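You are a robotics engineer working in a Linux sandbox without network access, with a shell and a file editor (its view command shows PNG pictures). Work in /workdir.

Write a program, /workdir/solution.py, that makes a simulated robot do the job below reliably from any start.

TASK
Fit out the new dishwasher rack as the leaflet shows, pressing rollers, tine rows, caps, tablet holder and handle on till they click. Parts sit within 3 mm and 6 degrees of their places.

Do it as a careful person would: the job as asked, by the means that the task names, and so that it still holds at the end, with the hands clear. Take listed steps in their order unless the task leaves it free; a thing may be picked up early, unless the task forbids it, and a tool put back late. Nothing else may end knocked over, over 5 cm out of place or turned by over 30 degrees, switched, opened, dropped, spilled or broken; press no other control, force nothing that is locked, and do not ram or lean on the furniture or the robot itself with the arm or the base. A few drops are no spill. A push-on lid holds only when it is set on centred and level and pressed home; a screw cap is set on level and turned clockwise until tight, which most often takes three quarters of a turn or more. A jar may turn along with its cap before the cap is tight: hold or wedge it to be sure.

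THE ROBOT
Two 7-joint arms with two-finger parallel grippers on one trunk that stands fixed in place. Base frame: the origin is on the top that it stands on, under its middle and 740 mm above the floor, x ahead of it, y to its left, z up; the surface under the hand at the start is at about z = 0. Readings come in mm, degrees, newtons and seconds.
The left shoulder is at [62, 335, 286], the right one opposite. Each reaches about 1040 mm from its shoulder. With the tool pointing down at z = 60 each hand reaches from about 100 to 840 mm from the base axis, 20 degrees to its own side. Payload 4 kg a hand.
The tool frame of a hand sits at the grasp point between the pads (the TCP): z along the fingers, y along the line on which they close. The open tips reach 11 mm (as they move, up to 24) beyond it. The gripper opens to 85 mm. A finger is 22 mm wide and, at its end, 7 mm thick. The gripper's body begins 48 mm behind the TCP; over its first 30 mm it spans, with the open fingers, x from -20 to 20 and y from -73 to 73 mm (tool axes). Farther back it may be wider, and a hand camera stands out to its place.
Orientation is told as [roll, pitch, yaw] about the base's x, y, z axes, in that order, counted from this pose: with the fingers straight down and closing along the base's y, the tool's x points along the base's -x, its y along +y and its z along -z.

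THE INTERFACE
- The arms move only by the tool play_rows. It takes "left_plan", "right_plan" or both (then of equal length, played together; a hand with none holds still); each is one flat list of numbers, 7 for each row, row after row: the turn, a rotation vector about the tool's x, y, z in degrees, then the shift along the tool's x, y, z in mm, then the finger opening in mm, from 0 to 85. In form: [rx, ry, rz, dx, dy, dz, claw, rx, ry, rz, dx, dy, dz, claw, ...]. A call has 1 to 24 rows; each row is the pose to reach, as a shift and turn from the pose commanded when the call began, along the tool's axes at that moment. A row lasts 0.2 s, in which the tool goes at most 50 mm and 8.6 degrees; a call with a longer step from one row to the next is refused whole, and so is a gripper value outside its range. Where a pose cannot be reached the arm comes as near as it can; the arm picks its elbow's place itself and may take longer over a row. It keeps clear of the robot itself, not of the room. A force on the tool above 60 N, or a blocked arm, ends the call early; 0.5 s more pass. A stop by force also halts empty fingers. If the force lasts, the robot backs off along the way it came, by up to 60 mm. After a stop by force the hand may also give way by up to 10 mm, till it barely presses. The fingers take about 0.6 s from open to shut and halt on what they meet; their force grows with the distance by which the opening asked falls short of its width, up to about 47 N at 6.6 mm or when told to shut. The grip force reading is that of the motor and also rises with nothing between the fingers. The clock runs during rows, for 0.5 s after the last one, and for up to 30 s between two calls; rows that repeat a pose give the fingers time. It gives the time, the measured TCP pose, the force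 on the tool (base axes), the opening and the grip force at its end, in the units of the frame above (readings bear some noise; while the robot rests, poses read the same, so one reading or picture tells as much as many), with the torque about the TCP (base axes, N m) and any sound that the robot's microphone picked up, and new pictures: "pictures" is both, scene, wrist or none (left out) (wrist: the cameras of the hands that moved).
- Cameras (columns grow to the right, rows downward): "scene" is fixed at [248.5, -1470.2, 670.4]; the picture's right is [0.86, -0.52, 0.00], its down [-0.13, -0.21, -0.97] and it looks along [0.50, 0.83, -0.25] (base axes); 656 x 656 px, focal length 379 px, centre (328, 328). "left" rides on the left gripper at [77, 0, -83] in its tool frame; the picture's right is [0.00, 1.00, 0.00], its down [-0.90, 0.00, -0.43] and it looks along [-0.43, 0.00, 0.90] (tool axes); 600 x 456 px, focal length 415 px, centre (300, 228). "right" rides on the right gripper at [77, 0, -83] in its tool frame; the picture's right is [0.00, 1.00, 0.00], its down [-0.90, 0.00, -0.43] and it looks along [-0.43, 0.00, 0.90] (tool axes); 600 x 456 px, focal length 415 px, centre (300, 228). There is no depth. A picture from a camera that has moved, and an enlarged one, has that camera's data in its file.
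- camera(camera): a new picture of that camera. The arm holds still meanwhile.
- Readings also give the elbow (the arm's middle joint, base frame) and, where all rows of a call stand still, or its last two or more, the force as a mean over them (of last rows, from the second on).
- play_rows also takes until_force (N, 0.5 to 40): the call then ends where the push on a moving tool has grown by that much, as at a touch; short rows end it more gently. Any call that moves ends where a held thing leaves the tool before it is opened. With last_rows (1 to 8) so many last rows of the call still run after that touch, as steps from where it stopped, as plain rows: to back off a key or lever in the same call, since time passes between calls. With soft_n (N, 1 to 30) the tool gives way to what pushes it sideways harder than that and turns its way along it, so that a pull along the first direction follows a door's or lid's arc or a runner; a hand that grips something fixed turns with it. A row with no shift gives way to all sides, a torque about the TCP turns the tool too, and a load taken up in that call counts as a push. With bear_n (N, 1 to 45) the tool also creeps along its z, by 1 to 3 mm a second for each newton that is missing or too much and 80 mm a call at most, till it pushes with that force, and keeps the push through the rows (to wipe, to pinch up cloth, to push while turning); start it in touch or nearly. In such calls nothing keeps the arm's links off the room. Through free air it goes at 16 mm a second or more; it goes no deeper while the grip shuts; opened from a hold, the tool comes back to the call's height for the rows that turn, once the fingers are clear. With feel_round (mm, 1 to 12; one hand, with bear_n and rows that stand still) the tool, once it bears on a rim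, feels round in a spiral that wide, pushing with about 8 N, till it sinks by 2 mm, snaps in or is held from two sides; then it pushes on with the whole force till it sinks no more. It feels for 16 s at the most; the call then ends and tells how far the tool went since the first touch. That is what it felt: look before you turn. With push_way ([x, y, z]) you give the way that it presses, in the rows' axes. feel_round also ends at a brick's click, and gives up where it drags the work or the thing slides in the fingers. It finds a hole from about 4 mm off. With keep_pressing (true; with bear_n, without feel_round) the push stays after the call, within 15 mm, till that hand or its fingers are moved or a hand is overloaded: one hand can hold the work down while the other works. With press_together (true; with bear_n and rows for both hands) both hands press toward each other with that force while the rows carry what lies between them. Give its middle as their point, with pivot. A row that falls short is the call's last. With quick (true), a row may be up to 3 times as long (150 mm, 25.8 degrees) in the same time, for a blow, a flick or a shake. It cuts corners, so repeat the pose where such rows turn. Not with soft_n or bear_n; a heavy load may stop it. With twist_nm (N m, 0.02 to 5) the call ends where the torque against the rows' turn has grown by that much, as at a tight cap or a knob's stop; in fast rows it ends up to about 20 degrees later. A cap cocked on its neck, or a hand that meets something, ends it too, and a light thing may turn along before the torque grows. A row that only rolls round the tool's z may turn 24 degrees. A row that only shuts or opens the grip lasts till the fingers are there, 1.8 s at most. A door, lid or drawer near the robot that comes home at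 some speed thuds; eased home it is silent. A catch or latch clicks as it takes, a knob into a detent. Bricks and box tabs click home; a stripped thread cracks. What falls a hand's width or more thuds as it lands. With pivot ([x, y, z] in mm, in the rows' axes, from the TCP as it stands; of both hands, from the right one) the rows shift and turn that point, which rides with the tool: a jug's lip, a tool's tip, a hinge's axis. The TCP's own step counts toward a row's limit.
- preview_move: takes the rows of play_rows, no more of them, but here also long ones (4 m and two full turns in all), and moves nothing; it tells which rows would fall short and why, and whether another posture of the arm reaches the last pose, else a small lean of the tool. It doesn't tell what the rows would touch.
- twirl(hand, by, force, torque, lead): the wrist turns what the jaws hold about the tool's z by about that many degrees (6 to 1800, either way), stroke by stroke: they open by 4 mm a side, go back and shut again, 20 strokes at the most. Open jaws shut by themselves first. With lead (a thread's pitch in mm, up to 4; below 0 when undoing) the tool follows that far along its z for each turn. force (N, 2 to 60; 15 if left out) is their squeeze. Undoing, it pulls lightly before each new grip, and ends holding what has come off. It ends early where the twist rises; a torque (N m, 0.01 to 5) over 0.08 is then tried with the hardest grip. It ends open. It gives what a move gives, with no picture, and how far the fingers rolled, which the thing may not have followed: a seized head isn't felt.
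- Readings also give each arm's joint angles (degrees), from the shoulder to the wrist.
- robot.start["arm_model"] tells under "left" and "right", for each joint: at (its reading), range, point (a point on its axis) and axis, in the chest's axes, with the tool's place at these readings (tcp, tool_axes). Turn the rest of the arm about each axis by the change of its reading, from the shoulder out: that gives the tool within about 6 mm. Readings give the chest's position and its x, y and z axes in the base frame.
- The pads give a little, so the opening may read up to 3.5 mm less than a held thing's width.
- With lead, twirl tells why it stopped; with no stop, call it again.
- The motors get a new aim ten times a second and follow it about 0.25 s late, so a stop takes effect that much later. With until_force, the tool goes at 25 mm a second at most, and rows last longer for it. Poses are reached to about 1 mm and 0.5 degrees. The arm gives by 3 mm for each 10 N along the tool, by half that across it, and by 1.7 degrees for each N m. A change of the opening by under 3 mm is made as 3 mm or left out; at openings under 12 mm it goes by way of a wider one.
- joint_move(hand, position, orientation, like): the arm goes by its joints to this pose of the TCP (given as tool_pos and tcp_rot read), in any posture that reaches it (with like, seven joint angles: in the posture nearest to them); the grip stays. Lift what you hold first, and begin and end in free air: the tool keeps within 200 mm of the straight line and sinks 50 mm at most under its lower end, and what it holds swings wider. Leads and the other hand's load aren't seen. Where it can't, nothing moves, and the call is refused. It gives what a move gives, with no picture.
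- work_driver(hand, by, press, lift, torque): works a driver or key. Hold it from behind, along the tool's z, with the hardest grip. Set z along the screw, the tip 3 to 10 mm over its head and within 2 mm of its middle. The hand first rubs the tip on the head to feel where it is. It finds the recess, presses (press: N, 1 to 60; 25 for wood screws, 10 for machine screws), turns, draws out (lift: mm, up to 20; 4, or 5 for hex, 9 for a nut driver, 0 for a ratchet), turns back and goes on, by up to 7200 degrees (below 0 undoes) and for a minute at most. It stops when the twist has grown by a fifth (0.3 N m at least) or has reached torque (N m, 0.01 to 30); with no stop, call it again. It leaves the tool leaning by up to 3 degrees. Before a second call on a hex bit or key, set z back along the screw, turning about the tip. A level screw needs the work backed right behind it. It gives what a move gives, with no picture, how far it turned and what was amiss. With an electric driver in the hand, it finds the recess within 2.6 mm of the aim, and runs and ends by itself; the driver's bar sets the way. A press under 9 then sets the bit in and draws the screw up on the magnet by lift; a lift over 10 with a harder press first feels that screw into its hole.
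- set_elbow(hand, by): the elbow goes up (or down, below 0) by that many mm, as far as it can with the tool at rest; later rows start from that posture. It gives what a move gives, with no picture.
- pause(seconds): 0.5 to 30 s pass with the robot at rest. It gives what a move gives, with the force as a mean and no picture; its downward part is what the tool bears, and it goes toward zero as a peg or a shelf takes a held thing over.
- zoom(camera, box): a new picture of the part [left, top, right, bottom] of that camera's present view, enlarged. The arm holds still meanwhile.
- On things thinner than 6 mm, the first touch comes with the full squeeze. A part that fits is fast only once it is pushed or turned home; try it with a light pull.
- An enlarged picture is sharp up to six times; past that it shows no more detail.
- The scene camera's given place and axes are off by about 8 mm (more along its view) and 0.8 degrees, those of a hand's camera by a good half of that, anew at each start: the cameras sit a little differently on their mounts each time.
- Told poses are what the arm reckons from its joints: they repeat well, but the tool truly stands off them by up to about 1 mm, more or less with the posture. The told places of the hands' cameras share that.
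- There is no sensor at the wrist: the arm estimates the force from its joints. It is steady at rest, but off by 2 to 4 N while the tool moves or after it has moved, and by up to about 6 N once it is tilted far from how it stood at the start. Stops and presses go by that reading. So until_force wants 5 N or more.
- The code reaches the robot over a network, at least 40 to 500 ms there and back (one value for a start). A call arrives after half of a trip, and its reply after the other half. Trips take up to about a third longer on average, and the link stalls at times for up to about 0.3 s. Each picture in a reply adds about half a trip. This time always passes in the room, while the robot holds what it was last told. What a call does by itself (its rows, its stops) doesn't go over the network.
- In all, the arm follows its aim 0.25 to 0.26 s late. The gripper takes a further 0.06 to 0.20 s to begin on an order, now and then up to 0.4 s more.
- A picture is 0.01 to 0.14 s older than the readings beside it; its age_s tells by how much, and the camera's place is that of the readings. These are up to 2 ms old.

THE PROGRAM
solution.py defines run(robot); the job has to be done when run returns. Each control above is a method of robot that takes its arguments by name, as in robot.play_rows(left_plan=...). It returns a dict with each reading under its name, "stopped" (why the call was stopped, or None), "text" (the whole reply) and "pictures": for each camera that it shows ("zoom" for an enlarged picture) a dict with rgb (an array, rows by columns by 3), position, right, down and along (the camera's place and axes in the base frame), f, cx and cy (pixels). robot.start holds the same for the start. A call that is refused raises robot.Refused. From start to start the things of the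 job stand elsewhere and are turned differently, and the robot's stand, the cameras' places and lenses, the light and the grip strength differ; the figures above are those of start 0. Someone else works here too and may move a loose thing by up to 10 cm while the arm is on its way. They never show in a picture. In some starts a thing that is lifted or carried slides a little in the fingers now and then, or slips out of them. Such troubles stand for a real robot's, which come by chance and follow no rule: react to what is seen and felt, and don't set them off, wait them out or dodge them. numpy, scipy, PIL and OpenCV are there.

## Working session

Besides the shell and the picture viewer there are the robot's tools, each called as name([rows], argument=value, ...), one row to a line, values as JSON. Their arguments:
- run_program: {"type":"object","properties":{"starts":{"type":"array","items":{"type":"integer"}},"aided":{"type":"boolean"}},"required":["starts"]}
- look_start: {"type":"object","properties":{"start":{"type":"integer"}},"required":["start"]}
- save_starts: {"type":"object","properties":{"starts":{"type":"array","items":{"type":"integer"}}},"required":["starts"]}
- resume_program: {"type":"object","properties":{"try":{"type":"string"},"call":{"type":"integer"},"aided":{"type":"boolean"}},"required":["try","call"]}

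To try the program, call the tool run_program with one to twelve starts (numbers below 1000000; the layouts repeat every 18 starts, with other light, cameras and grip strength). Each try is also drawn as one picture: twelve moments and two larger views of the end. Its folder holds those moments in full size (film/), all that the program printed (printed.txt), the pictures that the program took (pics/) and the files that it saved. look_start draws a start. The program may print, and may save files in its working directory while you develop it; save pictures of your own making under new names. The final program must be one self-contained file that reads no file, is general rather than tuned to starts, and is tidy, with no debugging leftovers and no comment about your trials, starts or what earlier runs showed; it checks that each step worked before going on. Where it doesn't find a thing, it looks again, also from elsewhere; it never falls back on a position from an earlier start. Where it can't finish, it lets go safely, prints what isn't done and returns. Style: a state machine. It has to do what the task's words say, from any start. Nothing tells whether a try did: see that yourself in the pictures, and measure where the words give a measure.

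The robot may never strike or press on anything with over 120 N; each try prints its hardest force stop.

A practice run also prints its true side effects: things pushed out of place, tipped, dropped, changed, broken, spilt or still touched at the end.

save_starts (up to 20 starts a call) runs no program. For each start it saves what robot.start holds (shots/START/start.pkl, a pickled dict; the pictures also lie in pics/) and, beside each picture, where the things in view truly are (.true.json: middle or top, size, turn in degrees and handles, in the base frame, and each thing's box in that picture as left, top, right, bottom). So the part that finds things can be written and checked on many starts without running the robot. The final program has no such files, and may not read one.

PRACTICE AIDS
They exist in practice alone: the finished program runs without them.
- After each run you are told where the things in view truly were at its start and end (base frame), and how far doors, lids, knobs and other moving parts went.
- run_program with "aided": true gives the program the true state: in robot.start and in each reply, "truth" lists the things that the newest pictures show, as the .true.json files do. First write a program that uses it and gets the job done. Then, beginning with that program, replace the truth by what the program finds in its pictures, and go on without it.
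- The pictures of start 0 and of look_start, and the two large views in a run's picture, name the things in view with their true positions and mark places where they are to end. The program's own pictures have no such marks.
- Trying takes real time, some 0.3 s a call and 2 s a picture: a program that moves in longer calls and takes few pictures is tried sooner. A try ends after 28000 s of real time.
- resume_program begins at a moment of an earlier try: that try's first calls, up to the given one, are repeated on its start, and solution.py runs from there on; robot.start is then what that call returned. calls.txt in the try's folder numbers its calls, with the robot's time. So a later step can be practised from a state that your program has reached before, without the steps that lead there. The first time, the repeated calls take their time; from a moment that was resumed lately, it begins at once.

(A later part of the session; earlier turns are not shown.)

```bash
cd /workdir && cat src/35_finding.py src/38_kinds.py src/40_scene.py
```

```text
# ---------------------------------------------------------------- finding the large things

MAP_CELL = 2.5
STANDING = np.array([20, 20, 0.4, 0.15, 0.15, 8])


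def standing(where):
    """The nearest pose that stands flat on the bench."""
    return pose(where[:3, 3] * [1, 1, 0], turn(Z, heading(where[:3, 0])))


def bench_map(views, colour, height):
    """How well each spot of the bench, as the views show it at this height, suits a colour."""
    ticks = [np.arange(low - 250, high + 250, MAP_CELL) for low, high in zip(BENCH_LOW, BENCH_HIGH)]
    spots = np.stack([*np.meshgrid(*ticks), np.full((len(ticks[1]), len(ticks[0])), height)], -1) @ BENCH_AXES.T
    total, count = 0.0, 0.3
    for view in views:
        pixels = view.project(spots)[0].astype(np.float32)
        clear = (~view.covered(view.foreground, 4)).astype(np.float32)
        total = total + cv2.remap(view.suits(colour) * clear, pixels, None, cv2.INTER_LINEAR)
        count = count + cv2.remap(clear, pixels, None, cv2.INTER_LINEAR)
    return (total / count).astype(np.float32), spots


def likely_places(views, colour, height, footprint, yaws, blur, most):
    """The poses on the bench at which a footprint, given as convex pieces, matches the views best."""
    evidence, spots = bench_map(views, colour, height)
    half = int((np.linalg.norm(footprint[..., :2], axis=-1).max() + 3 * blur) / MAP_CELL)
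    evidence = cv2.copyMakeBorder(evidence, *[half] * 4, cv2.BORDER_CONSTANT)
    peaks = []
    for yaw in yaws:
        stencil = silhouette((footprint @ turn(Z, yaw).T)[..., :2] / MAP_CELL + half, (2 * half + 1,) * 2)
        score = match_outline(evidence, stencil, blur / MAP_CELL) * on_bench(spots)
        for _ in range(2):
            _, best, _, (column, row) = cv2.minMaxLoc(score)
            peaks.append((best, pose(spots[row, column] * [1, 1, 0], BENCH_AXES @ turn(Z, yaw))))
            cv2.circle(score, (column, row), half, 0, -1)
    places = []
    for _, where in sorted(peaks, key=lambda peak: -peak[0]):
        if len(places) < most and all(apart(where, other) > (80, 0) or apart(where, other)[1] > 30 for other in places):
            places.append(where)
    return places


def fitted(name, shape, places, views, others=(), reaches=(10, 4, 1.5)):
    """A body at each of these places after a fit, the best supported first."""
    bodies = [Body(name, shape, where, STANDING) for where in places]
    for body in bodies:
        fit(views, [body], others, reaches)
    return sorted(bodies, key=lambda body: -body.support)


def find_rack(views, others=()):
    low = RACK.corners[RACK.corners[..., 2].max(1) < 21]
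    places = likely_places(views, "grey", 8.0, low, range(0, 360, 4), 9.0, 4)
    return fitted("rack", RACK, places, views, others, (6, 3, 1.5))[0]


def find_trays(views):
    places = likely_places(views, "green", 10.0, TRAY.corners, range(-90, 90, 3), 15.0, 4)
    trays = []
    for tray in fitted("tray", TRAY, places, views):
        if tray.support > 0.5 and all(apart(tray.pose, other.pose)[0] > 200 for other in trays):
            trays.append(tray)
    return trays


def find_leaflet(views):
    places = likely_places(views, "white", 15.0, LEAFLET.corners * [1.05, 1, 1], range(-30, 31, 3), 20.0, 2)
    return fitted("leaflet", LEAFLET, places, views, (), (30, 12, 4))[0]


# ---------------------------------------------------------------- the parts

UPRIGHT, UPSIDE_DOWN = np.eye(3), turn(X, 180)
Y_UP, X_UP = turn(X, 90), turn(Y, -90)
LEAST_PLAY = 2.0


class Hold:
    """A way to take a part: the line on which the pads close, the width there, and the patch that they can touch.

    The patch is a box round the middle; a side of zero makes it a line, as on a cylinder.
    """

    def __init__(self, axis, width, middle, patch, cost=0.0):
        self.axis, self.width, self.middle, self.cost = unit(axis), width, np.array(middle, float), cost
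        ticks = [spaced(-size / 2, size / 2, 1.0) for size in patch]
        self.patch = self.middle + np.stack(np.meshgrid(*ticks), -1).reshape(-1, 3)
        self.is_line = np.count_nonzero(patch) == 1
        self.gap = int(min(round(width + 2 * LEAST_PLAY), OPEN))

    def grips(self, shape):
        """The tool's poses, in the part's frame, that hold it well, and their costs."""
        across = frame_along(self.axis)[:, 0]
        far = np.linalg.norm(self.patch - self.middle, axis=1).max()
        tip, step = finger_tip(self.width - 2), max(1.5, far / 8)
        tools = []
        for angle in np.arange(0, 360, 7.5):
            z = turn(self.axis, angle) @ across
            axes = np.column_stack([np.cross(self.axis, z), self.axis, z])
            tools += [pose(self.middle + axes @ (aside, 0, depth - tip), axes)
                      for depth in np.arange(16, -far, -step) for aside in (-8, -5, -2.5, 0, 2.5, 5, 8)]
        tools = np.array(tools)
        patch = (self.patch - tools[:, None, :3, 3]) @ tools[:, :3, :3]
        held = (np.abs(patch[..., 0]) < PAD_WIDTH / 2 - 0.5) & (patch[..., 2] < tip - 0.5) & (patch[..., 2] > tip - PAD_LENGTH)
        span = held.sum(1) if self.is_line else np.sqrt(held.sum(1))
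        centre = (patch * held[..., None]).sum(1) / np.maximum(held.sum(1), 1)[:, None]
        middle = ((self.middle - tools[:, None, :3, 3]) @ tools[:, :3, :3])[:, 0]
        cost = (self.cost + 0.35 * np.maximum(12 - span, 0) + 0.06 * np.abs(centre[:, 0])
                + 0.04 * np.abs(middle[:, 0]) + 0.3 * np.maximum(centre[:, 2] - tip + 5, 0))
        tools, cost = tools[span >= 4.5], cost[span >= 4.5]
        points = np.vstack([finger_points(self.gap)[0], PALM_POINTS])
        points = points[points[:, 2] > -55]
        inner = (np.abs(points[:, 1]) < self.gap / 2 + 0.1) & (points[:, 2] > finger_tip(self.gap) - PAD_LENGTH - 0.1)
        room = np.zeros((len(tools), 2))
        for k in range(0, len(tools), 100):
            distance = shape.room(placed(tools[k:k + 100], points), 2.0)
            room[k:k + 100] = np.column_stack([distance[:, inner].min(1), distance[:, ~inner].min(1)])
        fits = (room[:, 0] > (self.gap - self.width) / 2 - 0.4) & (room[:, 1] > -0.1)
        tools, cost = tools[fits], (cost + 0.6 * (2 - room[:, 1]))[fits]
        return np.vstack([tools, tools @ pose(rotation=turn(Z, 180))]), np.tile(cost, 2)


class Kind:
    """A kind of part: its shape, the ways in which it rests and is held, and its seats in the rack's frame.

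    Its rests are listed by how many quarter turns they are from upright. Its seat begins to guide it
    at the height lead above home, and topples tells how unlikely it is to be found upside down.
    """

    def __init__(self, name, shape, rests, holds, seats, lead, clicks=True, is_round=False, topples=0.15):
        self.name, self.shape, self.holds = name, shape, holds
        self.lead, self.clicks, self.is_round, self.topples = lead, clicks, is_round, topples
        self.rests = [pose((0, 0, -(shape.skin @ r[2]).min()), r) for r in rests]
        self.seats = [pose(seat) for seat in seats]
        self.spins = np.array([pose(rotation=turn(Z, a)) for a in range(0, 360, 15 if is_round else 180)])
        self.area = min(silhouette(apply(rest, shape.corners)[..., :2] + 100, (200, 200)).sum() for rest in self.rests)

    def grips(self):
        """All its grips: the tool's poses, the costs, and the number of each one's hold."""
        found = [hold.grips(self.shape) for hold in self.holds]
        return (*(np.concatenate(column) for column in zip(*found)),
                np.concatenate([np.full(len(f[0]), k) for k, f in enumerate(found)]))

    def same_turn(self, a, b):
        """The angle between two of its poses, less what its symmetry allows."""
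        if self.is_round:
            return angle_between(a[:3, 2], b[:3, 2])
        return min(apart(a @ spin, b)[1] for spin in self.spins)

    def resting(self, rest, yaw, spot):
        """Its pose at rest, with its middle above a spot on a level surface."""
        where = pose(rotation=turn(Z, yaw)) @ rest
        return shifted(where, spot - apply(where, self.shape.middle) * [1, 1, 0])

    def nearest_rest(self, where):
        """The number of the rest that a pose comes nearest to, and that pose levelled to it."""
        options = []
        for number, rest in enumerate(self.rests):
            for spin in self.spins:
                up = where[:3, :3] @ spin[:3, :3] @ rest[2, :3]
                options.append((angle_between(up, Z), number, turn_onto(up, Z) @ where[:3, :3] @ spin[:3, :3]))
        _, number, rotation = min(options, key=lambda option: option[0])
        return number, pose(apply(where, self.shape.middle) - rotation @ self.shape.middle, rotation)

    def yaws(self, rest, step):
        """The turns about the vertical that look different in this way of resting."""
        if abs(rest[2, 2]) < 0.9:
            return np.arange(0, 360, step)
        return [0] if self.is_round else np.arange(0, 180, step)


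ROLLER = Kind(
    "roller clip", roller_shape(), [UPRIGHT, X_UP, UPSIDE_DOWN],
    [Hold(X, 17, (0, 0, 20), (0, 0, 22)), Hold(Y, 68, (0, 0, 12), (12, 0, 0)), Hold(Y, 17, (0, 0, 27), (0, 0, 8), 1)]
    + [Hold(turn(X, angle) @ Z, 24, (0, 22, 12), (12, 0, 0), 1) for angle in (-30, 0, 30)],
    [np.subtract(peg, 7 * Z) for peg in ROLLER_PEGS], 10)
ROW = Kind(
    "tine row", row_shape(), [UPRIGHT, Y_UP],
    [Hold(Y, 12, (0, 0, 25), (24, 0, 18)), Hold(X, 26, (0, 0, 25), (0, 10, 18), 1),
     Hold(X, 56.5, (0, 0, 30), (0, 0, 30), 1), Hold(Z, 35.5, (0, 0, 17.75), (24, 10, 0))],
    ROW_PLACES, 9)
CAP = Kind(
    "prong cap", cap_shape(), [UPRIGHT, Y_UP, UPSIDE_DOWN],
    [Hold(X, 14, (0, 0, 9), (0, 0, 16)), Hold(Z, 19, (0, 0, 9.5), (9, 9, 0))],
    [np.subtract(top, 12 * Z) for top in PRONG_TOPS], 12, is_round=True, topples=0.0)
CUP = Kind(
    "tablet holder", cup_shape(), [UPRIGHT, Y_UP, UPSIDE_DOWN],
    [Hold(X, 38, (0, 0, 14), (0, 0, 26)), Hold(Z, 28, (0, 0, 14), (26, 26, 0), 1)],
    [CUP_PEG], 8, is_round=True)
BASKET = Kind(
    "cutlery holder", basket_shape(), [UPRIGHT, Y_UP, X_UP],
    [Hold(X, 56, (0, 0, 44), (0, 30, 34)), Hold(X, 56, (0, 34, 31), (0, 24, 30), 2), Hold(Z, 62, (18, 0, 31), (20, 30, 0), 2)],
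    [POCKET], 8, clicks=False)
DIVIDER = Kind(
    "cutlery divider", divider_shape(), [UPRIGHT, X_UP @ turn(Z, 27.3), X_UP @ turn(Z, -27.3)],
    [Hold(turn(Z, angle) @ X, 16, (0, 0, 69), (0, 0, 22)) for angle in (0, 63, 90, 117)],
    [np.add(POCKET, 3 * Z)], 59, clicks=False)
HANDLE = Kind(
    "handle", handle_shape(), [UPRIGHT, Y_UP, UPSIDE_DOWN],
    [Hold(Y, 12, (0, 0, 10), (24, 0, 18)), Hold(X, 85, (0, 0, 10), (0, 0, 19), 3), Hold(Z, 20, (0, 0, 10), (24, 10, 0))],
    [HANDLE_PLACE], 9)
LEAFLET_ORDER = [ROLLER, ROW, CAP, CUP, BASKET, DIVIDER, HANDLE]


# ---------------------------------------------------------------- keeping track of the parts

LOOSE = np.array([6, 6, 3, 8, 8, 10])
AT_REST = np.array([3, 3, 0.2, 0.1, 0.1, 5])
NUDGED = np.array([3, 3, 0.15, 0.05, 0.05, 1.5])
SURE, FAINT, GONE = 0.66, 0.45, 0.33


class Scene:
    """What is known of the bench: the large things, the loose parts and the parts that are fitted."""

    def __init__(self, rack, trays, leaflet):
        self.rack, self.trays = rack, trays
        self.tall = [Body("robot", ROBOT_FEET, np.eye(4))] + ([leaflet] if leaflet else [])
        self.loose, self.fitted = [], []

    def bodies(self, without=()):
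        return [b for b in (self.rack, *self.trays, *self.tall, *self.loose, *self.fitted) if b not in without]

    def floor(self, spot):
        """The height of the surface on which something at this spot would rest."""
        if (np.abs(apply(inverse(self.rack.pose), spot)[:2]) < (126, 100)).all():
            return 9.0
        inside = [(np.abs(apply(inverse(tray.pose), spot)[:2]) < TRAY_SIZE / 2).all() for tray in self.trays]
        return TRAY_FLOOR if any(inside) else 0.0

    def near(self, spot, reach):
        """The bodies that may hide something at this spot."""
        return [b for b in self.bodies(self.trays) if norm(b.middle() - spot) < b.shape.reach + reach + 80]

    def refit(self, part, views, reaches, without=None):
        others = [other for other in self.near(part.middle(), part.shape.reach) if other is not without]
        views = [view for view in views if view.inside(view.project(part.middle())[0], -60)]
        part.support = part.seen = 0
        if views:
            fit(views, [part], others, reaches)

    def guesses(self, kind, view, evidence, box):
        """The resting poses whose silhouettes match the evidence within a box of the picture best."""
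        shape, centre = kind.shape, box[:2] + (box[2:] - 1) / 2
        spot = view.on_level(centre, shape.middle[2] * 0.7)
        cell = max(shape.reach / 45, 0.6) * view.f / view.project(spot)[1]
        half = int(1.15 * shape.reach / max(shape.reach / 45, 0.6)) + 9
        size = np.ceil(box[2:] / cell / 2).astype(int) + half
        warp = np.column_stack([np.eye(2) / cell, size - centre / cell])
        patch = cv2.warpAffine(cv2.GaussianBlur(evidence, (0, 0), 0.4 * cell), warp, tuple(2 * size + 1))
        peaks = []
        for rest in kind.rests:
            for yaw in kind.yaws(rest, 7.5 if shape.reach > 40 else 12):
                where = kind.resting(rest, yaw, spot * [1, 1, 0])
                middle = apply(where, shape.middle)
                hulls = view.project(apply(where, shape.corners))[0] - view.project(middle)[0]
                stencil = silhouette(hulls / cell + half, (2 * half + 1,) * 2)
                _, best, _, at = cv2.minMaxLoc(match_outline(patch, stencil, 3.0))
                pixel = centre + (np.array(at) + half - size) * cell
                floor = self.floor(view.on_level(pixel, middle[2]))
                peaks.append((best, shifted(where, view.on_level(pixel, middle[2] + floor) - middle)))
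        peaks.sort(key=lambda peak: -peak[0])
        chosen = []
        for score, where in peaks:
            alike = any(kind.same_turn(where, other) < 20 and apart(where, other)[0] < shape.reach / 2 for other in chosen)
            if len(chosen) < 4 and not alike and score > max(0.25, 0.75 * peaks[0][0]):
                chosen.append(where)
        return chosen

    def guesses_round(self, part, views):
        """Resting poses for whatever of a part's colour the views show about its place."""
        poses = []
        for view in views:
            alike = [other for other in self.loose + self.fitted if other.kind is part.kind]
            evidence = np.where(view.covered(alike + view.foreground, 2), np.float32(0.25), view.suits(part.shape.colour))
            pixel, depth = view.project(part.middle())
            half = max(8, 0.45 * part.shape.reach) * view.f / depth
            poses += self.guesses(part.kind, view, evidence, np.r_[pixel - half, 2 * half, 2 * half])[:2]
        return poses

    def discover(self, kind, views):
        """Adds the parts of a kind that the views plainly show and that are not known yet; gives back doubtful finds."""
        doubtful = []
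        for view in views:
            suits = view.suits(kind.shape.colour)
            rows, columns = np.mgrid[:view.size[1], :view.size[0]]
            spots = view.on_level(np.dstack([columns, rows]), 10.0)
            pixel_area = (view.project(spots)[1] / view.f) ** 2
            known = [b for b in self.loose + self.fitted if b.kind is kind] + self.tall + view.foreground
            known += [self.rack] if kind is ROW else []
            blind = view.covered(known, 1.5 + view.f / 300) | ~on_bench(spots)
            tried = np.zeros_like(blind)
            for _ in range(14):
                solid = ((suits > 0.5) & ~blind & ~tried).astype(np.uint8)
                count, labels, boxes, _ = cv2.connectedComponentsWithStats(cv2.morphologyEx(solid, cv2.MORPH_CLOSE, np.ones((3, 3))))
                areas = np.bincount(labels.ravel(), pixel_area.ravel(), count) / kind.area
                areas[0] = 0
                areas[areas > 12] = 0
                if areas.max() < 0.3:
                    break
                blob = int(areas.argmax())
                evidence = np.where(blind, np.float32(0.25), suits)
                best = self.identify(kind, self.guesses(kind, view, evidence, boxes[blob, :4]), views)
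                if best and best.support > SURE and not self.overlaps(best):
                    best.is_sure = True
                    self.loose.append(best)
                    blind |= view.covered([best], 1.5 + view.f / 300)
                else:
                    doubtful += [best] if best and best.support > FAINT else []
                    tried |= labels == blob
        return doubtful

    def identify(self, kind, poses, views):
        """The part, fitted from one of these poses or turned end for end, that suits the views best."""
        def tried(where):
            part = Body(kind, kind.shape, where, LOOSE)
            self.refit(part, views, (5, 2.5, 1.2))
            hollows = [h for view in views for h in view.hollows(part, self.near(part.middle(), 0))]
            hollow = np.clip(np.mean(hollows) - 0.08, -0.15, 0.2) if hollows else 0
            return part.support + hollow - kind.topples * (part.pose[2, 2] < -0.7), part

        options = [tried(where) for where in poses]
        if not options:
            return None
        best = max(options, key=lambda option: option[0])
        flipped = best[1].pose @ pose(2 * kind.shape.middle[2] * Z, UPSIDE_DOWN)
        return max(best, tried(flipped), key=lambda option: option[0])[1]

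    def level(self, part, views):
        """Refines a part's pose, and takes it to be at rest on the floor if the views bear that out."""
        part.expect(part.pose, LOOSE)
        self.refit(part, views, (1.2, 0.6))
        level = part.kind.nearest_rest(part.pose)[1]
        sink = apply(level, part.shape.skin)[:, 2].min() - self.floor(part.middle())
        if part.kind.same_turn(level, part.pose) < 10 and abs(sink) < 2.5:
            rested = Body(part.kind, part.shape, shifted(level, -sink * Z), AT_REST)
            self.refit(rested, views, (1.2, 0.6), part)
            if rested.support > part.support - 0.04:
                part.pose, part.support = rested.pose, rested.support

    def overlaps(self, part):
        others = [other for other in self.near(part.middle(), 0) if other is not part]
        return any((other.distance(part.skin()) < -1.5).mean() > 0.1 for other in others)

    def missing(self, kind):
        return len(kind.seats) - sum(part.kind is kind for part in self.loose + self.fitted)

    def update(self, views, spared=None):
        """Refits the loose parts that the views show, forgets those that are gone, and looks for any that are missing."""
        for part in list(self.loose):
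            showing = [view for view in views if view.shows(part, self.near(part.middle(), 0)) > 0.7]
            if showing and part is not spared:
                part.expect(part.pose, LOOSE)
                self.refit(part, showing, (3, 1.2))
                if part.support < (GONE if part.is_sure else FAINT) or self.overlaps(part):
                    self.loose.remove(part)
                part.is_sure = part.support > (FAINT if part.is_sure else SURE)
        doubtful = [part for part in self.loose if not part.is_sure]
        self.loose = [part for part in self.loose if part.is_sure]
        for kind in LEAFLET_ORDER:
            doubtful += self.discover(kind, views) if self.missing(kind) > 0 else []
        for part in sorted(doubtful, key=lambda part: -part.support):
            if self.missing(part.kind) > 0 and not self.overlaps(part):
                self.loose.append(part)

    def follow_rack(self, views, reaches=(4, 1.5, 0.6), others=()):
        """Refits the rack, with the fitted parts on it, and tells whether it was found near its last place."""
        before = self.rack.pose
        self.rack.expect(standing(before), NUDGED)
        fit(views, [self.rack], [*self.tall, *self.loose, *self.fitted, *others], reaches)
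        found = self.rack.support > FAINT
        self.move_rack(self.rack.pose if found else before)
        return found

    def move_rack(self, where):
        self.rack.pose = where
        for part in self.fitted:
            part.pose = where @ part.seat
```

```bash
cd /workdir && cat src/50_arm.py src/60_planning.py src/70_hand.py
```

```text
# ---------------------------------------------------------------- the arm

SHOULDER = np.array([60.0, 330.0, 285.7])
UPPER_ARM, FOREARM, HAND = 420.8, 314.4, 309.5
POINTING_DOWN = np.diag([-1.0, 1.0, -1.0])
FLANGE = np.diag([-1.0, -1.0, 1.0])


def tool_at(joints):
    """The left tool's pose at these joint angles."""
    upper = turn(Z, -joints[0]) @ turn(Y, joints[1])
    fore = upper @ turn(Z, joints[2]) @ turn(Y, joints[3])
    hand = fore @ turn(Z, joints[4]) @ turn(Y, joints[5]) @ turn(Z, joints[6])
    return pose(SHOULDER + UPPER_ARM * upper[:, 2] + FOREARM * fore[:, 2] + HAND * hand[:, 2], hand @ FLANGE)


def postures(tools):
    """For each of the tool's poses: the joint angles with the elbow up, and how far they are from any limit."""
    wrist = tools[:, :3, 3] - HAND * tools[:, :3, 2] - SHOULDER
    span, azimuth = np.linalg.norm(wrist, axis=1), np.arctan2(wrist[:, 1], wrist[:, 0])
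    elbow = np.arccos(np.clip((span ** 2 - UPPER_ARM ** 2 - FOREARM ** 2) / (2 * UPPER_ARM * FOREARM), -1, 1))
    lean = (np.arctan2(np.hypot(wrist[:, 0], wrist[:, 1]), wrist[:, 2])
            - np.arctan2(FOREARM * np.sin(elbow), UPPER_ARM + FOREARM * np.cos(elbow)))
    fore = Rotation.from_euler("ZY", np.column_stack([azimuth, lean + elbow])).as_matrix()
    hand = fore.transpose(0, 2, 1) @ tools[:, :3, :3] @ FLANGE
    sign = np.where(hand[:, 0, 2] < -0.1 * np.abs(hand[:, 1, 2]), -1, 1)
    joints = np.degrees(np.column_stack([
        -azimuth, lean, 0 * lean, elbow, np.arctan2(sign * hand[:, 1, 2], sign * hand[:, 0, 2]),
        sign * np.arccos(np.clip(hand[:, 2, 2], -1, 1)), np.arctan2(sign * hand[:, 2, 1], -sign * hand[:, 2, 0])]))
    ease = np.min([729 - span, (span - 262) / 2, 111 - np.abs(joints[:, 5]), 162 - np.abs(joints[:, 6]),
                   100 - np.abs(joints[:, 0])], axis=0)
    return joints, ease


def steps_between(start, end, step):
    distance, angle = apart(end, start)
    n = max(1, math.ceil(max(distance / step, angle / min(8.0, step / 3))))
    return [nudged(start, difference(end, start) * (k + 1) / n) for k in range(n)]


class Arm:
    """An arm's readings and moves. Each move is reckoned from where the tool is measured to be."""

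    def __init__(self, robot, side):
        self.robot, self.side, self.gap, self.heard = robot, side, OPEN, ""
        self.read(robot.start)

    def read(self, reply):
        angles = Rotation.from_euler("xyz", reply[self.side + "_tcp_rot"], degrees=True)
        self.tool = pose(reply[self.side + "_tool_pos"], angles.as_matrix() @ POINTING_DOWN)
        self.force = np.array(reply[self.side + "_wrist_force"], float)
        self.joints = np.array(reply[self.side + "_joint angles"], float)
        self.width, self.stopped = reply[self.side + "_finger_gap"], reply.get("stopped")
        self.heard += str(reply.get("heard") or "")

    def play(self, poses, **options):
        back, rows = inverse(self.tool), []
        for step in (back @ p for p in poses):
            rows += [*np.degrees(turn_vector(step[:3, :3])), *step[:3, 3], self.gap]
        self.read(self.robot.play_rows(**{self.side + "_plan": [float(v) for v in rows]}, **options))

    def move(self, *targets, step=45.0, **options):
        """Goes through the targets in straight lines, and tells whether it came to the last."""
        while True:
            rows = [(k, p) for k, target in enumerate(targets)
                    for p in steps_between(targets[k - 1] if k else self.tool, target, step)]
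            rows.append(rows[-1])
            self.play([p for _, p in rows[:24]], **options)
            distance, angle = apart(self.tool, rows[:24][-1][1])
            if self.stopped or distance > 8 or angle > 3:
                return False
            if len(rows) <= 25:
                return True
            targets = targets[rows[24][0]:]

    def settle(self, target):
        """Takes out what a move has left of the way to the target; so short a move tends to overshoot."""
        for _ in range(2):
            if max(apart(self.tool, target)) > 0.4:
                self.move(nudged(self.tool, 0.55 * difference(target, self.tool)), step=10.0)

    def shift(self, by, **options):
        return self.move(shifted(self.tool, by), **options)

    def grip(self, gap):
        self.gap = float(np.clip(gap, 0, OPEN))
        self.play([self.tool])


# ---------------------------------------------------------------- planning a part's way

MOST_TILT, MOST_SLANT, ROOMY = 62.0, 26.0, 6.0
ENTRY, HOVER = 25.0, 60.0
DETOUR, WORST = 5.0, 35.0


class Terrain:
    """The heights of the things round a spot, each widened by a margin.

    What lies under a thing counts as taken, so a pose that has room can be reached from straight above.
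    """

    def __init__(self, bodies, centre, radius, cell, margin=0.0):
        self.corner, self.cell = np.array([centre[0] - radius, centre[1] - radius, 0], np.float32), cell
        heights = np.zeros((round(2 * radius / cell),) * 2, np.float32)
        hulls = np.vstack([apply(body.pose, body.shape.blocks) for body in bodies])
        for hull in hulls[np.argsort(hulls[..., 2].max(1))]:
            corners = np.round((hull - self.corner)[:, 1::-1] / cell * 16).astype(np.int32)
            cv2.fillConvexPoly(heights, cv2.convexHull(corners), float(hull[:, 2].max()), cv2.LINE_8, 4)
        self.heights = cv2.dilate(heights, disc(margin / cell))

    def look_up(self, grid, points):
        index = ((points - self.corner) / self.cell + 0.5).astype(np.int32)
        return grid[tuple(np.clip(index[..., k], 0, n - 1) for k, n in enumerate(grid.shape))]

    def above(self, points):
        return points[..., 2] - self.look_up(self.heights, points)

    def beside(self, level):
        """For each cell, the distance to the nearest thing that rises above a level and above the trays' floors."""
        free = (self.heights <= max(level, TRAY_FLOOR + 1)).astype(np.uint8)
        return cv2.distanceTransform(free, cv2.DIST_L2, cv2.DIST_MASK_PRECISE) * self.cell

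    def distances(self):
        squares, layers = [], []
        for level in np.arange(0, min(self.heights.max(), 150) + ROOMY + 2, self.cell):
            squares = [np.minimum(self.beside(level), ROOMY) ** 2, *squares[:int(ROOMY / self.cell)]]
            layers.append(np.sqrt(np.min([s + (k * self.cell) ** 2 for k, s in enumerate(squares)], 0)).astype(np.float16))
        return np.stack(layers, -1)

    def room(self, points):
        return self.look_up(self.distances, points)


def bench_terrain(bodies, margin):
    return Terrain(bodies, BENCH_AXES @ (650, 0, 0), 750, 4.0, margin)


def way_out(tool):
    """The direction in which the open fingers leave a part: upward, along the pads."""
    return unit(Z - tool[2, 1] * tool[:3, 1])


class Site:
    """The surroundings of a spot, and the room that the hand has there."""

    def __init__(self, bodies, spot):
        self.fine, self.coarse = Terrain(bodies, spot, 140, 1.0), bench_terrain(bodies, 10)

    def finger_room(self, tools, gap, count=None):
        points, slack = finger_points(gap)
        return (self.fine.room(placed(tools, points[:count])) - slack[:count]).min(1)

    def tightness(self, tools, hold):
        """The cost of what the arm and the hand lack in room at these poses; infinite where they don't fit."""
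        tips = finger_points(round(hold.width - 2))[0][:40]
        tests = [
            (lambda t: self.fine.above(placed(t, tips)).min(1), 1.0, 2.5, 1.0),
            (lambda t: np.minimum(postures(t)[1], postures(pose(HOVER * Z) @ t)[1]), 3.0, 20.0, 0.08),
            (lambda t: self.finger_room(t, hold.gap, 120), 0.9, 0.9, 0.0),
            (lambda t: self.coarse.above(placed(t, PALM_POINTS)).min(1), 4.0, 14.0, 0.12),
            (lambda t: self.finger_room(t, hold.gap), 0.9, 4.5, 0.8)]
        cost, left = np.zeros(len(tools)), np.arange(len(tools))
        for measure, least, ample, weight in tests:
            if len(left):
                found = np.concatenate([measure(tools[left[k:k + 500]]) for k in range(0, len(left), 500)])
                cost[left] += np.where(found < least, np.inf, weight * np.maximum(ample - found, 0))
                left = left[found >= least]
        return cost

    def opening(self, where, grip, hold, shape):
        """The opening that leaves the fingers most play on their way in and out, or None if none is free."""
        tool = where @ grip
        offsets = [k * way_out(tool) for k in (0, 3, 6, 10, 15, 20, ENTRY)]
        tools = np.array([shifted(tool, by) for by in offsets + [offsets[-1] + k * Z for k in (10, 20, 30)]])
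        options = []
        for gap in {min(hold.gap + extra, int(OPEN)) for extra in range(0, 13, 2)}:
            own = shape.room(placed(inverse(where) @ tools, finger_points(gap)[0]), ROOMY).min()
            options.append((min(own + 0.6, self.finger_room(tools, gap).min()), -gap))
        room, gap = max(options)
        return -gap if room > 0.45 else None


class Station:
    """The poses at a site in any of which a part may be taken up or set down, and what a grip costs there."""

    def __init__(self, site, poses, tilt_cost=0.8, extra=0.0):
        self.site, self.poses, self.tilt_cost = site, np.array(poses), tilt_cost
        self.extra = (np.zeros(len(poses)) + extra).astype(np.float32)

    def leanings(self, grips):
        """For each pose and grip, the cost of the tool's tilt and of the slant of the line on which it closes."""
        up = self.poses[:, 2, :3].astype(np.float32)
        tilt = np.degrees(np.arccos(np.clip(-up @ grips[:, :3, 2].T.astype(np.float32), -1, 1)))
        slant = np.degrees(np.arcsin(np.clip(np.abs(up @ grips[:, :3, 1].T.astype(np.float32)), 0, 1)))
        cost = self.tilt_cost * (tilt / 45) ** 2 + 0.12 * slant + self.extra[:, None]
        return np.where((tilt < MOST_TILT) & (slant < MOST_SLANT), cost, np.inf)

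    def costs(self, grips, hold, budget):
        """For each grip of a hold, its least cost here within its budget, and the number of the pose that has it."""
        cost = self.leanings(grips)
        cost[cost > budget] = np.inf
        i, j = np.nonzero(np.isfinite(cost))
        cost[i, j] += self.site.tightness(self.poses[i] @ grips[j], hold)
        return cost.min(0), cost.argmin(0)


class Plan:
    """How a part gets from where it is to its next place: the grip, and the pose and the opening at both ends."""

    def __init__(self, cost, hold, grip, start, end, gaps):
        self.cost, self.hold, self.grip, self.start, self.end = cost, hold, grip, start, end
        (self.start_gap, self.end_gap), self.is_seating = gaps, False


def best_plan(kind, start, end, worst, shunned=()):
    """The cheapest plan from one station to another, or None; grips near those that are shunned cost more."""
    grips, own, holds = kind.grips
    own = own + sum(2.0 * (np.abs(grips - grip)[:, :3] < [0.2, 0.2, 0.2, 3]).all((1, 2)) for grip in shunned)
    least = np.zeros((2, len(grips)))
    for k in range(0, len(grips), 2000):
        least[:, k:k + 2000] = [station.leanings(grips[k:k + 2000]).min(0) for station in (start, end)]
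    bound = own + least.sum(0)
    order, best = np.argsort(bound), None
    for k in range(0, np.isfinite(bound).sum(), 120):
        batch = order[k:k + 120][bound[order[k:k + 120]] < worst - 0.3]
        options = []
        for number in set(holds[batch]):
            chosen = batch[holds[batch] == number]
            taking, first = start.costs(grips[chosen], kind.holds[number], worst - own[chosen] - least[1, chosen])
            setting, last = end.costs(grips[chosen], kind.holds[number], worst - own[chosen] - taking)
            options += zip(own[chosen] + taking + setting, chosen, first, last)
        for cost, index, first, last in sorted(options)[:8]:
            if cost < worst:
                hold, grip, poses = kind.holds[holds[index]], grips[index], (start.poses[first], end.poses[last])
                gaps = [station.site.opening(where, grip, hold, kind.shape) for station, where in zip((start, end), poses)]
                if all(gaps):
                    best, worst = Plan(cost, hold, grip, *poses, gaps), cost
    return best


def free_spots(scene, part, most):
    """Spots with room round them where a part can be set down, within easy reach and far from each other."""
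    terrain = bench_terrain(scene.bodies([part]), 0)
    cells = np.argwhere(np.ones_like(terrain.heights, bool)[::3, ::3]) * 3
    spots = terrain.corner + np.column_stack([cells * terrain.cell, terrain.heights[tuple(cells.T)]])
    on_map = (spots @ BENCH_AXES)[:, :2]
    edge = np.minimum(on_map - BENCH_LOW, BENCH_HIGH - 200 * X[:2] - on_map).min(1)
    low, high, tall = (terrain.look_up(terrain.beside(level), spots) - part.shape.reach for level in (0, 12, 100))
    span = np.linalg.norm(spots[:, :2] - SHOULDER[:2], axis=1)
    score = (np.minimum(low, 25) + 0.5 * np.minimum(high, 90) + 0.3 * np.minimum(tall, 220) + 0.5 * np.minimum(edge, 130)
             - 0.2 * np.maximum(np.abs(span - 490) - 60, 0) - 0.02 * np.linalg.norm(spots - part.middle(), axis=1)
             + 15 * (spots[:, 2] > 0))
    score[(low < 10) | (edge < part.shape.reach + 40)] = -np.inf
    chosen = []
    while len(chosen) < most and np.isfinite(score.max()):
        chosen.append(spots[score.argmax()])
        score[np.linalg.norm(spots - chosen[-1], axis=1) < 110] = -np.inf
    return chosen


def resting_station(site, kind, rest, spot, yaws, extras=0.0):
    """A station with a part at rest on a spot at any of the yaws, each of which may cost something extra."""
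    spins = kind.spins if abs(rest[2, 2]) < 0.9 else [np.eye(4)]
    poses = [kind.resting(rest, yaw, spot) @ spin for yaw in yaws for spin in spins]
    return Station(site, poses, extra=np.repeat(np.zeros(len(yaws)) + extras, len(spins)))


def plan_rest(kind, start, home, site, spot, number, worst, shunned):
    """A plan to set a part down in one of its rests, turned so that it can be taken on from there."""
    rest, yaws = kind.rests[number], range(0, 360, 45 if number else 15)
    plan = best_plan(kind, start, resting_station(site, kind, rest, spot, yaws), worst, shunned)
    if not plan or number == 0:
        return plan
    onward = [home, resting_station(site, kind, kind.rests[number - 1], spot, range(0, 360, 30), DETOUR)]
    extras = []
    for yaw in yaws:
        stop = resting_station(site, kind, rest, spot, [yaw])
        plans = [best_plan(kind, stop, station, 15.0) for station in onward]
        extras.append(min([p.cost for p in plans if p], default=np.inf))
    return best_plan(kind, start, resting_station(site, kind, rest, spot, yaws, extras), worst, shunned)


def plan_onward(scene, part, hold, grip, seat=None):
    """A plan for a part that is held already: to its seat if one is given and can be reached, else to a free spot."""
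    kind, bodies = part.kind, scene.bodies()
    stations = [] if seat is None else [Station(Site(bodies, seat[:3, 3]), seat @ kind.spins)]
    for spot in free_spots(scene, part, 3):
        site = Site(bodies, spot)
        stations += [resting_station(site, kind, rest, spot, range(0, 360, 15), DETOUR * (number + 2))
                     for number, rest in enumerate(kind.rests)]
    options = [(*station.costs(grip[None], hold, np.inf), station) for station in stations]
    (cost,), (index,), station = min(options, key=lambda option: option[0][0], default=([np.inf], [0], None))
    if not np.isfinite(cost):
        return None
    gap = station.site.opening(station.poses[index], grip, hold, kind.shape) or hold.gap
    plan = Plan(cost, hold, grip, None, station.poses[index], (gap, gap))
    plan.is_seating = seat is not None and station is stations[0]
    return plan


def plan_move(scene, part, seat, shunned=(), ignored=()):
    """The next move of a part: to its seat if that is easy, else to a free spot from where it will be easier."""
    kind, bodies = part.kind, scene.bodies([part, *ignored])
    start = Station(Site(bodies, part.middle()), part.pose @ kind.spins)
    home = Station(Site(bodies, seat[:3, 3]), seat @ kind.spins, tilt_cost=1.5)
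    best = best_plan(kind, start, home, WORST, shunned)
    if best:
        best.is_seating = True
    sites = [(spot, Site(bodies, spot)) for spot in free_spots(scene, part, 3)]
    for number in range(kind.nearest_rest(part.pose)[0] + 1):
        for spot, site in sites:
            budget = (best.cost if best else WORST) - DETOUR
            plan = budget > 2 and plan_rest(kind, start, home, site, spot, number, budget, shunned)
            if plan:
                best, plan.cost = plan, plan.cost + DETOUR
    return best


# ---------------------------------------------------------------- moving about and looking

CLEARANCE = 20.0
TOUCH = 7.0


class Stuck(Exception):
    """The job cannot go on."""


class Slipped(Exception):
    """The part has left the fingers."""


class Hand(Arm):
    """The left arm with its camera. It keeps clear of what the scene knows, and may hold a part."""

    def __init__(self, robot):
        self.scene = self.held = None
        super().__init__(robot, "left")
        self.camera = Camera(inverse(self.tool) @ picture_pose(robot.start["pictures"]["left"]))

    def read(self, reply):
        super().read(reply)
        if self.held and self.width < self.gap + 1.0:
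            raise Slipped

    def picture(self):
        return View(self.robot.camera(camera="left")["pictures"]["left"], self.camera, self.width, self.held)

    def clearance(self, tools, margin):
        """How high above everything within a margin the hand and its load are at these poses."""
        points = [PALM_POINTS[::2], finger_shape(round(self.width)).corners[:, ::4].reshape(-1, 3)]
        if self.held:
            points.append(apply(self.held.pose, self.held.shape.corners[:, ::2]).reshape(-1, 3))
        points = placed(tools, np.vstack(points).astype(np.float32))
        if not self.scene:
            return points[..., 2].min(1) - LEAFLET_SIZE[1]
        return bench_terrain(self.scene.bodies(), margin).above(points).min(1)

    def above(self, tool, least=0.0):
        """The pose straight above a pose, by at least so much, from which the hand can travel."""
        return shifted(tool, max(least, CLEARANCE - self.clearance(tool[None], CLEARANCE)[0]) * Z)

    def travel(self, target):
        """Goes to a pose as the joints would, raised wherever that is needed to clear things."""
        start, end = self.joints, postures(target[None])[0][0]
        between = [tool_at(start + (end - start) * share) for share in spaced(0, 1, 1.5 / max(np.abs(end - start).max(), 1.5))]
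        tools = np.array([self.tool, *between, target])
        lifts = maximum_filter1d(np.maximum(CLEARANCE - self.clearance(tools, CLEARANCE), 0), 5)
        path = [self.tool]
        for tool, following in itertools.pairwise([*map(shifted, tools, lifts[:, None] * Z), target]):
            distance, angle = apart(following, path[-1])
            if distance > 42 or angle > 7.5 or abs(following[2, 3] - tool[2, 3]) > 12 or tool[2, 3] - path[-1][2, 3] > 12:
                path.append(tool)
        if not self.move(*path[1:], target):
            self.swing(target, end)

    def swing(self, target, joints):
        """Reaches a pose by a joint move high above the bench, when rows fail to."""
        self.move(self.above(self.tool, 60))
        high = self.above(target, 60)
        angles = Rotation.from_matrix(high[:3, :3] @ POINTING_DOWN).as_euler("xyz", degrees=True)
        self.read(self.robot.joint_move(
            hand="left", position=high[:3, 3].tolist(), orientation=angles.tolist(), like=joints.tolist()))
        self.creep(target)

    def creep(self, *targets, step=5.0, force=TOUCH):
        """Moves slowly, and stops at a touch; tells whether it got through untouched."""
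        return self.move(*targets, step=step, until_force=force)

    def look(self, spot, toward, distance, down=None, part=None):
        """A picture of a spot from about this direction and distance; down is where its lower edge should lie."""
        ways = [unit(toward)] + [turn(Z, a) @ turn(Y, tilt) @ -Z for tilt in range(10, 60, 12) for a in range(0, 360, 30)]
        eyes, costs = [], []
        for way in ways:
            cost = angle_between(way, toward)
            if part:
                things = [(b.shape, b.pose) for b in self.scene.near(spot, 0) if b is not part]
                cost += 100 * hidden_from(spot - distance * way, part.skin()[::7], things).mean()
            for roll in range(0, 360, 15):
                axes = frame_along(way) @ turn(Z, roll)
                for farther in (0, 40, 90):
                    eyes.append(pose(spot - (distance + farther) * way, axes))
                    costs.append(cost + 0.25 * farther + (0 if down is None else 0.4 * angle_between(axes[:, 1], down)))
        tools = np.array(eyes) @ inverse(self.camera.mount)
        joints, ease = postures(tools)
        costs = np.array(costs) + 0.06 * np.abs(joints - self.joints).max(1) + 0.5 * np.maximum(15 - ease, 0) + 1000 * (ease < 3)
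        order = np.argsort(costs)[:800]
        lack = np.maximum(CLEARANCE - self.clearance(tools[order], CLEARANCE), 0)
        best = (costs[order] + 5 * lack).argmin()
        self.travel(shifted(tools[order[best]], lack[best] * Z))
        return self.picture()
```

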